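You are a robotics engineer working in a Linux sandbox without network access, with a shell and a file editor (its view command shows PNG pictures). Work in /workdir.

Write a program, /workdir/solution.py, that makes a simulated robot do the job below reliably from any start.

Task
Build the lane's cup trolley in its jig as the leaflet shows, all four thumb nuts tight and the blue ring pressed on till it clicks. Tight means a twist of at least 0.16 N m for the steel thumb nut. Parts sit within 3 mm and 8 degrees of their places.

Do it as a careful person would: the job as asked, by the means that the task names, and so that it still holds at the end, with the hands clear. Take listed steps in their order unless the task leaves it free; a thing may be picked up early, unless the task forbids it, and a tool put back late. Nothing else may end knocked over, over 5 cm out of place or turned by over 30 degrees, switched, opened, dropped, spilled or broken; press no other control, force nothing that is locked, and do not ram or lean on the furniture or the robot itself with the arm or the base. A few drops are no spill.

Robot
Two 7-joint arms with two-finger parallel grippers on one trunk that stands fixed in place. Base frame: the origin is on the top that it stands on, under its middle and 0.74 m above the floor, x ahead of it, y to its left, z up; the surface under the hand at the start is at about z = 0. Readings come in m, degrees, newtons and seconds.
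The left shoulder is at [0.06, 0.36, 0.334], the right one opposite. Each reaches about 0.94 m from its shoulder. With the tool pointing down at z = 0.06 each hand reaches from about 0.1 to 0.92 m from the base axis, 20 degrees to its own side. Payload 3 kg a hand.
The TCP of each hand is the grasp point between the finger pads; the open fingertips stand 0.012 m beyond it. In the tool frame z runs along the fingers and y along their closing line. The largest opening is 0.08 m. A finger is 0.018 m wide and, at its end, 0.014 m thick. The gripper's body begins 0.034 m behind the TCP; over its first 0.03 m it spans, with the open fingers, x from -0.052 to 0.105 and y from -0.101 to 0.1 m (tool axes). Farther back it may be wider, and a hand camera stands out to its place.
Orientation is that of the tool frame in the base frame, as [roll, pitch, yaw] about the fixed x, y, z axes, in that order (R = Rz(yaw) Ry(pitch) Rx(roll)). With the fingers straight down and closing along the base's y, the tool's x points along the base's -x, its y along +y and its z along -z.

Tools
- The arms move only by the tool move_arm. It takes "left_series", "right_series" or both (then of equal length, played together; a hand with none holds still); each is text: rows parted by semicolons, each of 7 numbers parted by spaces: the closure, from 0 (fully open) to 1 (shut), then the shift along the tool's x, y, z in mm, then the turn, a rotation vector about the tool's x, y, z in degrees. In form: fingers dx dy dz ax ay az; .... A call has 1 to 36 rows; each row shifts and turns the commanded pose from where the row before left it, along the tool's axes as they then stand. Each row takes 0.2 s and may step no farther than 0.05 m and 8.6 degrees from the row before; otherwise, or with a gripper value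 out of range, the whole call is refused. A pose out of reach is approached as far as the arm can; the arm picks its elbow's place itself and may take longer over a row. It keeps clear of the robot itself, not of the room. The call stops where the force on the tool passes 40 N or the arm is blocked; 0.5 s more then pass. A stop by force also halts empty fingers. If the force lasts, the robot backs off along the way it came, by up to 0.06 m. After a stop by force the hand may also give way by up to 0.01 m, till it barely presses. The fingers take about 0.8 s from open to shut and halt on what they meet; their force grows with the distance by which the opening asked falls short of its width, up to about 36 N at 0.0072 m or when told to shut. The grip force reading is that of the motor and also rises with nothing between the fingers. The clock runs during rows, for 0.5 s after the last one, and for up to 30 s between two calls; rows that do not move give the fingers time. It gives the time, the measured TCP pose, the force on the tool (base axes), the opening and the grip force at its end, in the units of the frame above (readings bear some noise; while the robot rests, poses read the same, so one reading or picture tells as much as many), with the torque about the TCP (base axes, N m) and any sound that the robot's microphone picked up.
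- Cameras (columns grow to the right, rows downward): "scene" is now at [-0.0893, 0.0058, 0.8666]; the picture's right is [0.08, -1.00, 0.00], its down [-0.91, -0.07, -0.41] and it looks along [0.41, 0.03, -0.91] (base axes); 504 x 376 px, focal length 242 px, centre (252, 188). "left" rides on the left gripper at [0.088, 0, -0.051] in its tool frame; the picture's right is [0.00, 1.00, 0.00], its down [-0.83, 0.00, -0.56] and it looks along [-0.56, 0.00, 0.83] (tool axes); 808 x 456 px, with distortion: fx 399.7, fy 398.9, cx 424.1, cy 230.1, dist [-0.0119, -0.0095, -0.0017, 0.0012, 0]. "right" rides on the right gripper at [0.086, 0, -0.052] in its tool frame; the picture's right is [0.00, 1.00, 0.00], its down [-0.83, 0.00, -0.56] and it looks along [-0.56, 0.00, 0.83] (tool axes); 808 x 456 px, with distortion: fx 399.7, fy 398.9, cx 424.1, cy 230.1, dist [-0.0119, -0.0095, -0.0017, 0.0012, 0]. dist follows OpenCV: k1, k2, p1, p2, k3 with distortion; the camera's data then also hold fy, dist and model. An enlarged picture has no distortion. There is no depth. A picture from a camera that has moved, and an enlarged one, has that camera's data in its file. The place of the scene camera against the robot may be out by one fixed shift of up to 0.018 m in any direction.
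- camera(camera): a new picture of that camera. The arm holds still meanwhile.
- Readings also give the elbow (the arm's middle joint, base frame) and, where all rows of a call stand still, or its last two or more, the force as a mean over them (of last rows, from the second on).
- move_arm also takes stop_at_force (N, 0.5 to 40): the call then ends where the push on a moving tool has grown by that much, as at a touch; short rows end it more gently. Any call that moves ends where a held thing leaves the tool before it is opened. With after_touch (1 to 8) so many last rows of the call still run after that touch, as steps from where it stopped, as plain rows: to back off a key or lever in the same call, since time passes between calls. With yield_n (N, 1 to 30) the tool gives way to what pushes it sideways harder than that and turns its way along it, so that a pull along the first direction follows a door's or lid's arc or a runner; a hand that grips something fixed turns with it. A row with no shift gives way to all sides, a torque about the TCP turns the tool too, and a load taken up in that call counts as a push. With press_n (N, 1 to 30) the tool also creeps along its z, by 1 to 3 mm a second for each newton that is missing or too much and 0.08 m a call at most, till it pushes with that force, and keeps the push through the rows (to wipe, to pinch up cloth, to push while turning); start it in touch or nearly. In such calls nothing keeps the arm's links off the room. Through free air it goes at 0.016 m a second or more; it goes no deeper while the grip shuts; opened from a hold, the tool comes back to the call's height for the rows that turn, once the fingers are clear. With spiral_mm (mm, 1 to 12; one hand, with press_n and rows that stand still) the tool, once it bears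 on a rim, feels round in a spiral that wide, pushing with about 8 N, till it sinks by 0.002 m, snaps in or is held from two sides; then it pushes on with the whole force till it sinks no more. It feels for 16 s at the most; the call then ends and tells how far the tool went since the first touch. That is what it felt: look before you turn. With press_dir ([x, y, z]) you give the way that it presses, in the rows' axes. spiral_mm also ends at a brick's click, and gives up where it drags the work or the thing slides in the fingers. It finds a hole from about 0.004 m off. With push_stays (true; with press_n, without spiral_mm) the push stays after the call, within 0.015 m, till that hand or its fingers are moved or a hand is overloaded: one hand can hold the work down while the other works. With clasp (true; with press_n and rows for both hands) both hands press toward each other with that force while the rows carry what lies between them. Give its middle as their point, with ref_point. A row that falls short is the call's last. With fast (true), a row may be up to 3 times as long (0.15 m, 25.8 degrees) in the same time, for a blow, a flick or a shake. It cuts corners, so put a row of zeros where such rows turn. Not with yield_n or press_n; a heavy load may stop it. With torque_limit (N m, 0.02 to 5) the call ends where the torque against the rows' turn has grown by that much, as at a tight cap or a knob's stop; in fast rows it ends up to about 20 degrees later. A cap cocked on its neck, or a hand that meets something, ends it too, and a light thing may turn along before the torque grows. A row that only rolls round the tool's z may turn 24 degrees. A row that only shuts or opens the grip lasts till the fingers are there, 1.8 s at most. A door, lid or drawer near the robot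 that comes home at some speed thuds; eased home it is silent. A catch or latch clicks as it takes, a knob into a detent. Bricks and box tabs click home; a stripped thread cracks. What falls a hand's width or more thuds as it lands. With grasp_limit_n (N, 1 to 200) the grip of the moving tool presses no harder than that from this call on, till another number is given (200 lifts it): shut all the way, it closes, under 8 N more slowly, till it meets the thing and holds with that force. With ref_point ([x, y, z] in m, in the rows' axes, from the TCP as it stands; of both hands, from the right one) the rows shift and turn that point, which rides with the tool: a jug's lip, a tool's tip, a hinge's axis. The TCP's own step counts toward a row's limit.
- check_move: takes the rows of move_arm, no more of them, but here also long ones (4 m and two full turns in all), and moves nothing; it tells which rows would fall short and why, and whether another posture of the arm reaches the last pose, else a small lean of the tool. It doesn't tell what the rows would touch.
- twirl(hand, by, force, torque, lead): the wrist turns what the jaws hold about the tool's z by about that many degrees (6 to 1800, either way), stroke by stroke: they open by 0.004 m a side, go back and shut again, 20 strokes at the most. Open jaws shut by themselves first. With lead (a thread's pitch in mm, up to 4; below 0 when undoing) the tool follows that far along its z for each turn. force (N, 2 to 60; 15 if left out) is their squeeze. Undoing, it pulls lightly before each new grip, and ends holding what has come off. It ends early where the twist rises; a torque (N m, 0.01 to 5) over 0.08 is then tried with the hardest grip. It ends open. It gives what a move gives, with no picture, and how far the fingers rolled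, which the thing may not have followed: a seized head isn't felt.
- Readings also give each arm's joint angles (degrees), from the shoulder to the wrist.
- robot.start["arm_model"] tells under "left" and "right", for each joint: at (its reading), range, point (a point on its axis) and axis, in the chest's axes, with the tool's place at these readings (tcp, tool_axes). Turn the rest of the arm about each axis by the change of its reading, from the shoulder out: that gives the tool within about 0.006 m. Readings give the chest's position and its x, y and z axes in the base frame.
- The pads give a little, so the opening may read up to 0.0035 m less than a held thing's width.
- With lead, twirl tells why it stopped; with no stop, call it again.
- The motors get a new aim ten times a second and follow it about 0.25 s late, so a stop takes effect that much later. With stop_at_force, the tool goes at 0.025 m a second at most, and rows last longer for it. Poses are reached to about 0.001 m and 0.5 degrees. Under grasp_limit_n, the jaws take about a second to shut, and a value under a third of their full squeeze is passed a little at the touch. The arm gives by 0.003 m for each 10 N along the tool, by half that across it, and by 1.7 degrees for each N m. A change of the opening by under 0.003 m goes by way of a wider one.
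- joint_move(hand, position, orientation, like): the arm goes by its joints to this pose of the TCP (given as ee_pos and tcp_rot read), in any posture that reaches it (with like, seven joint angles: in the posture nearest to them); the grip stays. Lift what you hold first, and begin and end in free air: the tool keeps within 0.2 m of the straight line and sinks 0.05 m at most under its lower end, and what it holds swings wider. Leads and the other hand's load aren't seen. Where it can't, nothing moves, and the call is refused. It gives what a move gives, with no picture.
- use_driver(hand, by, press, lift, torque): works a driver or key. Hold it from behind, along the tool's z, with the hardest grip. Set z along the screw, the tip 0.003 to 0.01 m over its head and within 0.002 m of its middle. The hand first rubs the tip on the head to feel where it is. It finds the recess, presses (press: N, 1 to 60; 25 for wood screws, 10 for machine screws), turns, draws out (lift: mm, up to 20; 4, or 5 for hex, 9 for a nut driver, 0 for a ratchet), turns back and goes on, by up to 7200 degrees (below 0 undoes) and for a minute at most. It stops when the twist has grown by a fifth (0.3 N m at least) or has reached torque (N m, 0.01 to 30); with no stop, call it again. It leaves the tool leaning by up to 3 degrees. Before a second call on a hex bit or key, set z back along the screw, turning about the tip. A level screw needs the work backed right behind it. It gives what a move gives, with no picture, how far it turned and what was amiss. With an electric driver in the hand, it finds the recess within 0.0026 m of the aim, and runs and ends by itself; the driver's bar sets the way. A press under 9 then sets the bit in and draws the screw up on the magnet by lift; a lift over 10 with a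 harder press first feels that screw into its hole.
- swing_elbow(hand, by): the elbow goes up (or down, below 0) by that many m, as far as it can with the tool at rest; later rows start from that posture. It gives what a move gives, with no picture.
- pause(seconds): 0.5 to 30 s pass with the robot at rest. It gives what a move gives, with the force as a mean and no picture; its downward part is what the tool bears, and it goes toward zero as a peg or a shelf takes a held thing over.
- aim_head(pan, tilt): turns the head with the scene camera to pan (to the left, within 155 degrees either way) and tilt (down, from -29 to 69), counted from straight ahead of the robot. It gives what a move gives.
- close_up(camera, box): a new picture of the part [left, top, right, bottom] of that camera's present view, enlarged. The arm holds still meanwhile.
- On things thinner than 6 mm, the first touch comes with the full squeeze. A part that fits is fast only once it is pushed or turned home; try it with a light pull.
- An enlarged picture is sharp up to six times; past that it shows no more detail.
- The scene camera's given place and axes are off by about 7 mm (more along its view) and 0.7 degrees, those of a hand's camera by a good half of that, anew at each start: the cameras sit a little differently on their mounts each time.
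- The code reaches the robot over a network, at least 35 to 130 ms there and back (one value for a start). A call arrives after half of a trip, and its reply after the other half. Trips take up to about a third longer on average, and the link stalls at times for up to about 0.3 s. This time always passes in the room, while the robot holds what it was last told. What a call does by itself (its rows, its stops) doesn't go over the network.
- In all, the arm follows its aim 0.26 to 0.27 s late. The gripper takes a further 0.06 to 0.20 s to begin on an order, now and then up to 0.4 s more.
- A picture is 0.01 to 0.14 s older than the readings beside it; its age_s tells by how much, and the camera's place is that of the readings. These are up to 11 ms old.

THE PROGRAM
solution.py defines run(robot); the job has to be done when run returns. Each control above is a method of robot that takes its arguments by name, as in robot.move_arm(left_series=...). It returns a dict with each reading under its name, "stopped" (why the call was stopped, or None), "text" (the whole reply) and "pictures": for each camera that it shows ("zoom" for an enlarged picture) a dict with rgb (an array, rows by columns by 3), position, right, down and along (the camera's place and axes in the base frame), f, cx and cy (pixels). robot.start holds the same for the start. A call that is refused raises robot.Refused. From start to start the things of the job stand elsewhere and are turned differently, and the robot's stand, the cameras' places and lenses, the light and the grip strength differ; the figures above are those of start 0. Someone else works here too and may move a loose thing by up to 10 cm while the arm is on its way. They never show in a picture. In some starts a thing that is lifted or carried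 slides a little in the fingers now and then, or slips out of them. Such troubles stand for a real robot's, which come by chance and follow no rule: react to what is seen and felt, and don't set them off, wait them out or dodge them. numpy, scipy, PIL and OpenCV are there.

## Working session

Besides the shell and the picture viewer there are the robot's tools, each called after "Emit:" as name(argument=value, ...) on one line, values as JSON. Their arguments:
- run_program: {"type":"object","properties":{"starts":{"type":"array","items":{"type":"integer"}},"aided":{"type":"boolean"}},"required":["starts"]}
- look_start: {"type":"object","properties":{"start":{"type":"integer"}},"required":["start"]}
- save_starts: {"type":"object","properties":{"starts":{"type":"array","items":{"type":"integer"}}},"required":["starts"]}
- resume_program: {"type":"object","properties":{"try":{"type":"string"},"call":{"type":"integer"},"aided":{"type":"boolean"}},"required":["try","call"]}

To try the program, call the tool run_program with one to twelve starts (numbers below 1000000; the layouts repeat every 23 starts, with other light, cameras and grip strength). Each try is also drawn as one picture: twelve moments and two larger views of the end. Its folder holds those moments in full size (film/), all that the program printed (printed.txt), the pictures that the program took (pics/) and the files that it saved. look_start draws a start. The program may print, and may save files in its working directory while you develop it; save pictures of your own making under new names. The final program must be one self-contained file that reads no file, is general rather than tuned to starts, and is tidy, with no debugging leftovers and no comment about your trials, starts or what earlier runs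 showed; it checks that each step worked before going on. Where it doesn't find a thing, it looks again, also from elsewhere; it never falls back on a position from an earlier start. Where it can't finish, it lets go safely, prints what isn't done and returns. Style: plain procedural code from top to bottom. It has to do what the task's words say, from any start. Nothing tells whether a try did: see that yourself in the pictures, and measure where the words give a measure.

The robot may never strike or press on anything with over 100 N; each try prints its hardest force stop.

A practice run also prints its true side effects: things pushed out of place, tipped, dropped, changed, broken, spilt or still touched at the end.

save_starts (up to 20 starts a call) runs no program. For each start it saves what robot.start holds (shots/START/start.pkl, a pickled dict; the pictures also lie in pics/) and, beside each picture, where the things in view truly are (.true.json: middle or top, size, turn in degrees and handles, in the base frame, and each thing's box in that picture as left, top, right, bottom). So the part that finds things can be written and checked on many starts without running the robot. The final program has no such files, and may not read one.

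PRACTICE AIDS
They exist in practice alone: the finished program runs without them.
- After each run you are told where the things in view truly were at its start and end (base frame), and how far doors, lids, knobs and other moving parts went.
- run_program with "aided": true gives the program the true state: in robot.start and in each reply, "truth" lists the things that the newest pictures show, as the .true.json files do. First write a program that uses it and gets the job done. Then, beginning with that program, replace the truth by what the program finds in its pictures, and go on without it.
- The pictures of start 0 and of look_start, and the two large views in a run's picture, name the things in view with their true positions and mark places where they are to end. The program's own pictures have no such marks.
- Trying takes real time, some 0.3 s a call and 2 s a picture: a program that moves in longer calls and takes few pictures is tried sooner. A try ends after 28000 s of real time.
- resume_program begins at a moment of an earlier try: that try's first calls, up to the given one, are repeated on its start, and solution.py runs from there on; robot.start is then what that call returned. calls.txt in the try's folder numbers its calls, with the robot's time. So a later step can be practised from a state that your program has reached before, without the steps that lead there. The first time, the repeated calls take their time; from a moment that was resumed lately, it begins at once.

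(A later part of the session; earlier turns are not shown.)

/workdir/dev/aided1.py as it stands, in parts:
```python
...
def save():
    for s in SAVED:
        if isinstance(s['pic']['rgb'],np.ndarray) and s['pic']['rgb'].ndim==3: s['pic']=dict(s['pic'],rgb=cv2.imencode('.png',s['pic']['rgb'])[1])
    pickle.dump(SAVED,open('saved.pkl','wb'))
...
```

View /tmp/v.png

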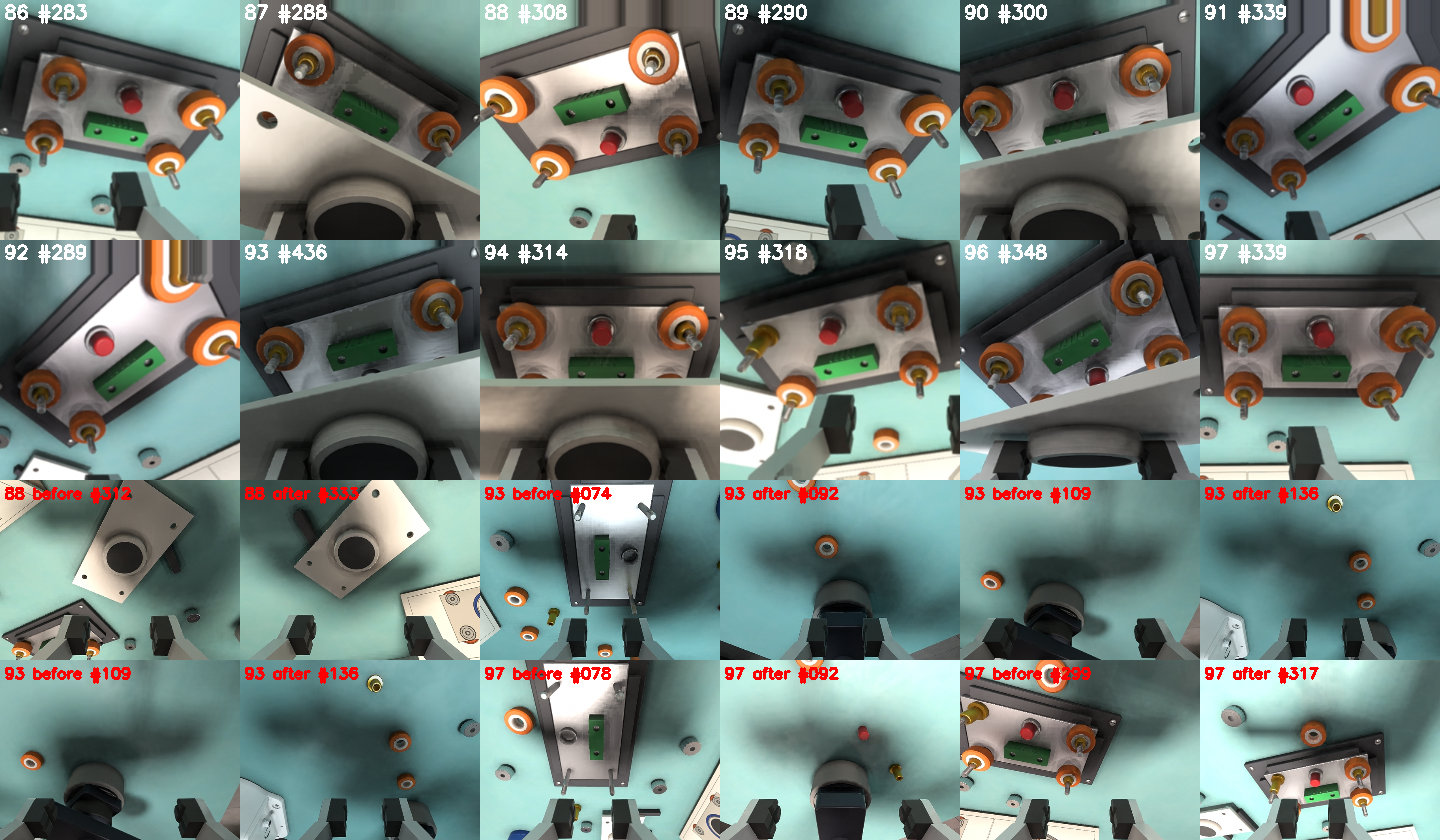

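```bash
cd /workdir && md5sum solution.py dev/final_038.py && ls runs | tail -30 && ls runs/039_start93 && ls runs/039_start93/pics | head -150 && cat runs/039_start93/printed.txt
```

```text
64d2f6d60c1d1106bb1630226e7e98b9  solution.py
64d2f6d60c1d1106bb1630226e7e98b9  dev/final_038.py
036_start72
036_start73
037_start62
037_start63
037_start69
037_start73
038_start74
038_start75
038_start76
038_start77
038_start78
038_start79
038_start80
038_start81
038_start82
038_start83
038_start84
038_start85
039_start86
039_start87
039_start88
039_start89
039_start90
039_start91
039_start92
039_start93
039_start94
039_start95
039_start96
039_start97
calls.txt
film
film.png
pics
printed.txt
solution.py
000_left.json
000_left.png
000_right.json
000_right.png
000_scene.json
000_scene.png
011_scene.json
011_scene.png
012_zoom.json
012_zoom.png
013_zoom.json
013_zoom.png
014_zoom.json
014_zoom.png
015_zoom.json
015_zoom.png
016_zoom.json
016_zoom.png
017_zoom.json
017_zoom.png
021_zoom.json
021_zoom.png
025_zoom.json
025_zoom.png
028_zoom.json
028_zoom.png
032_zoom.json
032_zoom.png
037_zoom.json
037_zoom.png
041_zoom.json
041_zoom.png
044_zoom.json
044_zoom.png
048_zoom.json
048_zoom.png
053_zoom.json
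053_zoom.png
074_zoom.json
074_zoom.png
082_scene.json
082_scene.png
083_zoom.json
083_zoom.png
084_zoom.json
084_zoom.png
085_zoom.json
085_zoom.png
086_zoom.json
086_zoom.png
087_zoom.json
087_zoom.png
088_zoom.json
088_zoom.png
092_zoom.json
092_zoom.png
097_zoom.json
097_zoom.png
109_zoom.json
109_zoom.png
118_scene.json
118_scene.png
119_zoom.json
119_zoom.png
120_zoom.json
120_zoom.png
121_zoom.json
121_zoom.png
122_zoom.json
122_zoom.png
123_zoom.json
123_zoom.png
124_zoom.json
124_zoom.png
126_scene.json
126_scene.png
127_zoom.json
127_zoom.png
128_zoom.json
128_zoom.png
129_zoom.json
129_zoom.png
130_zoom.json
130_zoom.png
131_zoom.json
131_zoom.png
132_zoom.json
132_zoom.png
136_zoom.json
136_zoom.png
139_zoom.json
139_zoom.png
143_zoom.json
143_zoom.png
146_zoom.json
146_zoom.png
154_zoom.json
154_zoom.png
166_zoom.json
166_zoom.png
170_zoom.json
170_zoom.png
188_zoom.json
188_zoom.png
193_zoom.json
193_zoom.png
212_zoom.json
212_zoom.png
216_zoom.json
216_zoom.png
241_zoom.json
241_zoom.png
259_zoom.json
259_zoom.png
263_zoom.json
263_zoom.png
283_zoom.json
283_zoom.png
287_zoom.json
287_zoom.png
305_zoom.json
305_zoom.png
309_zoom.json
309_zoom.png
327_zoom.json
327_zoom.png
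332_zoom.json
332_zoom.png
336_zoom.json
336_zoom.png
340_zoom.json
340_zoom.png
358_zoom.json
358_zoom.png
363_zoom.json
363_zoom.png
367_zoom.json
367_zoom.png
384_zoom.json
384_zoom.png
388_zoom.json
388_zoom.png
405_zoom.json
405_zoom.png
421_zoom.json
421_zoom.png
425_zoom.json
425_zoom.png
436_zoom.json
436_zoom.png
The trolley is built.
```

```bash
cd /workdir && wc -l solution.py && grep -n "^def " solution.py && sed -n '/^def run/,$p' solution.py
```

```text
1717 solution.py
98:def turn(axis, angle):
110:def pointing_down(yaw):
114:def yaw_of(axes):
118:def wrap(angle, period=360.0):
122:def norm(vectors):
126:def unit(vectors):
130:def at_height(point, z):
134:def from_frame(frame, points):
139:def to_frame(frame, points):
145:def links(job, hand, joints):
161:def ball_centres(job, hand, joints):
168:def postures(job, hand, position, axes):
197:def slack(job, joints):
202:def swivel(job, hand, joints):
211:def room_gap(job, hand, joints):
223:def robot_gap(job, hand, joints):
236:def posture_cost(job, hand, joints):
254:def drawn_back(position, axes, height=HOVER):
260:def ranked_postures(job, hand, targets, axes, penalty):
284:def clearances(job, hand, joints):
290:def way_is_clear(job, hand, start, end, least):
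300:def route(job, hand, start, end):
317:def joint_angles(job, hand):
323:def tool_pose(job, hand):
328:def note(job, hand, reply):
339:def series(job, hand, position, axes, step):
352:def slide(robot, job, hand, position, axes=None, step=0.02, **options):
360:def line_up(robot, job, hand, position, axes):
372:def stay(robot, job, hand, count=1, **options):
377:def press(robot, job, hand, count, **options):
385:def set_fingers(robot, job, hand, width, **options):
390:def back_out(robot, job, hand):
396:def swing(robot, job, hand, joints, splits=2):
410:def travel(robot, job, hand, joints):
416:def park(robot, job, hand):
428:def reach(robot, job, hands, targets, axes, penalty, limit=np.inf):
450:def grid(xs, ys):
454:def posts_of(kind, foot, axes):
467:def built_parts(job):
473:def obstacles(job):
485:def hand_gap(posts, targets, axes, width):
503:def lowest_tcp(axes):
509:def crowding(posts, targets, axes, width):
517:def balanced(rgb):
529:def view_of(picture, rgb):
545:def remounted(view, fix):
551:def stitched(tiles):
563:def project(view, points):
568:def on_level(view, pixels, z):
575:def in_picture(view, pixels, margin=1):
579:def sample(image, pixels):
584:def cover_of(view, points, grow=0):
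591:def from_above(view, middle, half, cell, z):
599:def mean_over(layer, cell, radius, inside):
606:def ring_mean(layer, cell, inner, outer, heading=0, spread=181):
611:def beyond_box(x, y, yaw, half):
617:def peaks(score, least, size):
622:def circle(radius, z, count=24):
629:def find_jig(view, middle, half, cell, yaws):
643:def find_leaflet(view, jig):
659:def on_leaflet(job, view, point):
668:def box_edges(half, z, count=30):
675:def find_edges(view, points, normals, signs, reach):
693:def fit_edges(views, guess, place, prior, reaches):
716:def place_jig(numbers, view):
726:def socket_first(views, jig):
736:def fit_jig(views, jig):
755:def loose(kind, foot, axes, miss):
760:def middle_of(kind):
764:def centre_of(thing):
768:def outline_of(kind):
776:def resting(kind, spot, axes):
781:def placed(kind, foot, axes):
785:def fit_outline(view, contour, points, guess, pose, prior=0):
805:def standing(numbers):
809:def patches(view, kind):
819:def find_coloured(view, kind):
835:def holes_on_top(view, clamp):
843:def drawing(view, kind, foot, axes, half):
868:def is_built(job, kind, points):
873:def edge_field(image, floor):
879:def match_drawing(view, layers, kind, spots, axes):
908:def settle_round(job, views, thing):
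932:def find_nuts(view, middle, half, cell):
948:def find_nuts_on_work(job, view):
969:def find_decks(view, middle, half, level):
986:def fit_deck(views, foot, axes, prior):
1007:def wanted(job, kind):
1012:def lift_onto_work(job, view, thing):
1026:def out_of_bounds(job, view, thing):
1034:def in_plain_view(view, thing, margin):
1040:def find_things(job, view, middle, half, cell, more=()):
1063:def clutter_round(view, thing):
1075:def enlarged(robot, camera, box):
1079:def scene_view(robot, job, pan=0):
1095:def hand_view(robot, job, hand):
1104:def find_work(robot, job):
1116:def measure_jig(robot, job, hand):
1133:def list_things(job, view):
1144:def survey(robot, job):
1160:def alike(one, other, within):
1164:def look_down(robot, job, hand):
1175:def single_out(job, thing):
1181:def misses_at(job, thing):
1186:def known(job, kind, misses=np.inf):
1191:def look_at(robot, job, spot, yaw):
1199:def search(robot, job, kind):
1218:def choose(robot, job, kind):
1230:def opening_for(width, spare):
1234:def in_tool_axes(thing, axes):
1241:def lean_of(turned):
1247:def shortfall(lean):
1251:def setting_lean(needed):
1256:def grips(job, thing, posts):
1297:def settle_deck(view, deck, sighting):
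1317:def settle(job, views, thing):
1344:def hover_over(robot, job, hands, thing):
1369:def close_on(robot, job, hand, thing, grip):
1392:def stud_under(job, thing):
1400:def take(robot, job, hands, kind):
1415:def let_go(robot, job, hand, width):
1421:def free_spots(job, kind):
1434:def cost_of_taking(job, hand, kind, rest, spots, yaws):
1446:def put_down(robot, job, taker):
1478:def carrying_poses(held, foot, yaws):
1484:def foot_height(job):
1489:def wound_back(job, hand, step):
1495:def bring_over(robot, job, step):
1511:def see_deck_in_hand(robot, job):
1522:def press_ring(robot, job, hand):
1537:def lower_in(robot, job, step, yaw):
1561:def roll(robot, job, hand, angle, pace, sink=0.0, **options):
1575:def tighten(robot, job, hand, step):
1610:def in_place(robot, job, hand, step):
1619:def tighten_fallen(robot, job, step):
1629:def fit_part(robot, job, step):
1664:def redo_knocked_out(robot, job):
1674:def stand_clear(robot, job):
1693:def new_job(start):
1704:def run(robot):
def run(robot):
    job = new_job(robot.start)
    try:
        survey(robot, job)
        for step in STEPS:
            if step[0] == "deck" and job["upset"]:
                redo_knocked_out(robot, job)
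            while step not in job["built"]:
                job["built"].append(fit_part(robot, job, step))
        print("The trolley is built.")
    except Exception as trouble:
        print("Stopped:", trouble)
        print("Not done:", ", ".join(step[0] for step in STEPS if step not in job["built"]))
    stand_clear(robot, job)
```

```bash
cd /workdir && ls runs/039_start93/pics/*.png | sed -n '70,140p' && ls runs/039_start93/film && python3 - <<'E'
from PIL import Image, ImageDraw
import glob
ns=['166','170','188','193','340','358','363','367','384','388','405','421']
W,H=606,342
M=Image.new('RGB',(W*3,H*4))
for i,n in enumerate(ns):
    im=Image.open(f'runs/039_start93/pics/{n}_zoom.png').convert('RGB')
    print(n,im.size)
    im=im.resize((W,H))
    ImageDraw.Draw(im).text((5,5),n,fill=(255,0,0))
    M.paste(im,((i%3)*W,(i//3)*H))
M.save('/tmp/m93.png')
E
```

```text
runs/039_start93/pics/384_zoom.png
runs/039_start93/pics/388_zoom.png
runs/039_start93/pics/405_zoom.png
runs/039_start93/pics/421_zoom.png
runs/039_start93/pics/425_zoom.png
runs/039_start93/pics/436_zoom.png
runs/039_start93/pics/447_zoom.png
runs/039_start93/pics/496_zoom.png
runs/039_start93/pics/544_zoom.png
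runs/039_start93/pics/554_zoom.png
runs/039_start93/pics/557_zoom.png
runs/039_start93/pics/564_zoom.png
runs/039_start93/pics/572_zoom.png
runs/039_start93/pics/620_zoom.png
runs/039_start93/pics/669_zoom.png
runs/039_start93/pics/687_zoom.png
00_0s.png
01_37s.png
02_89s.png
03_128s.png
04_191s.png
05_264s.png
06_409s.png
07_564s.png
08_702s.png
09_824s.png
10_1033s.png
11_1152s.png
166 (808, 455)
170 (808, 455)
188 (808, 455)
193 (808, 455)
340 (808, 455)
358 (808, 455)
363 (808, 455)
367 (808, 455)
384 (808, 455)
388 (808, 455)
405 (808, 455)
421 (808, 455)
```

View /tmp/m93.png

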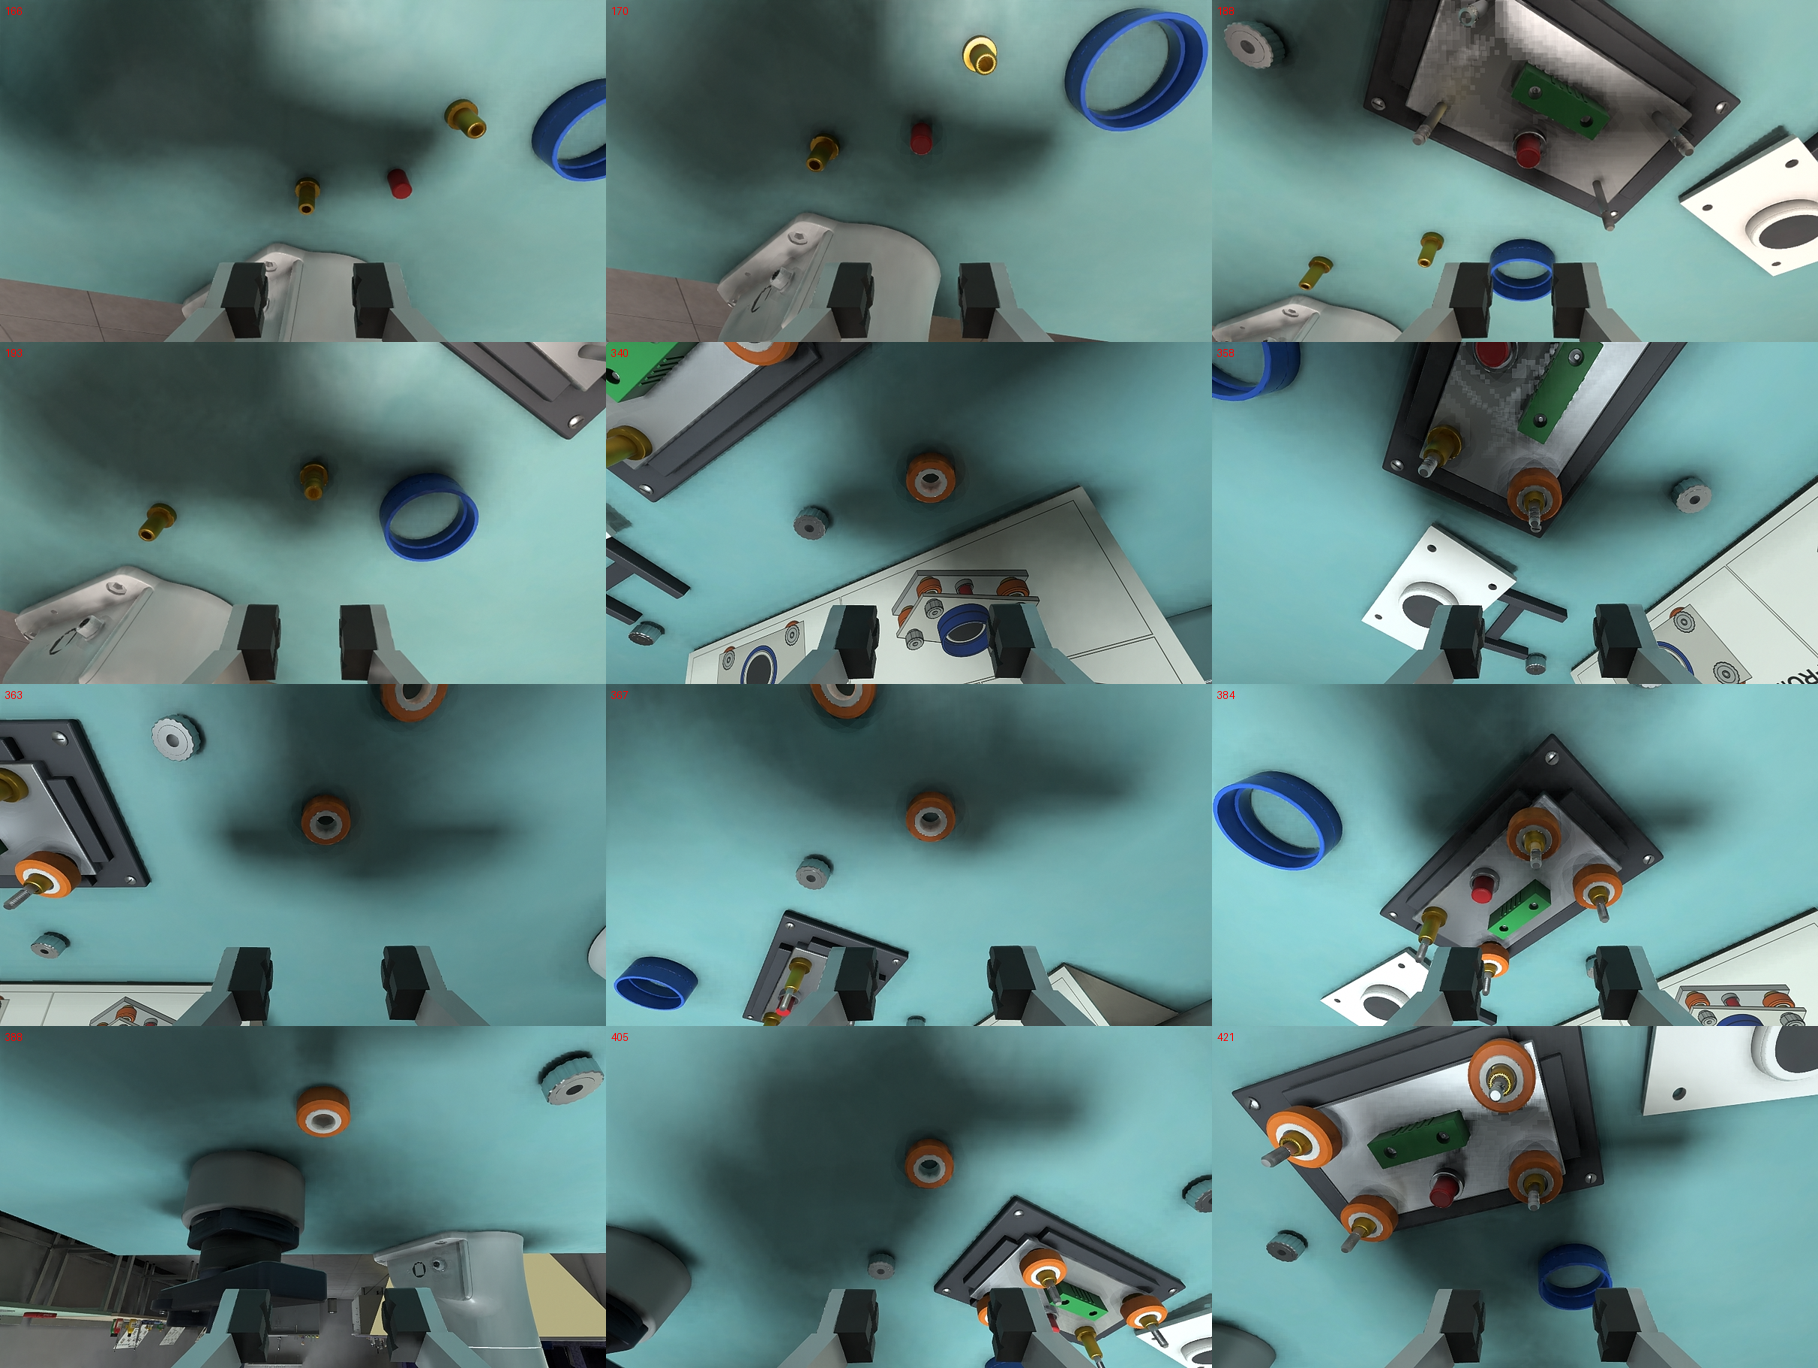

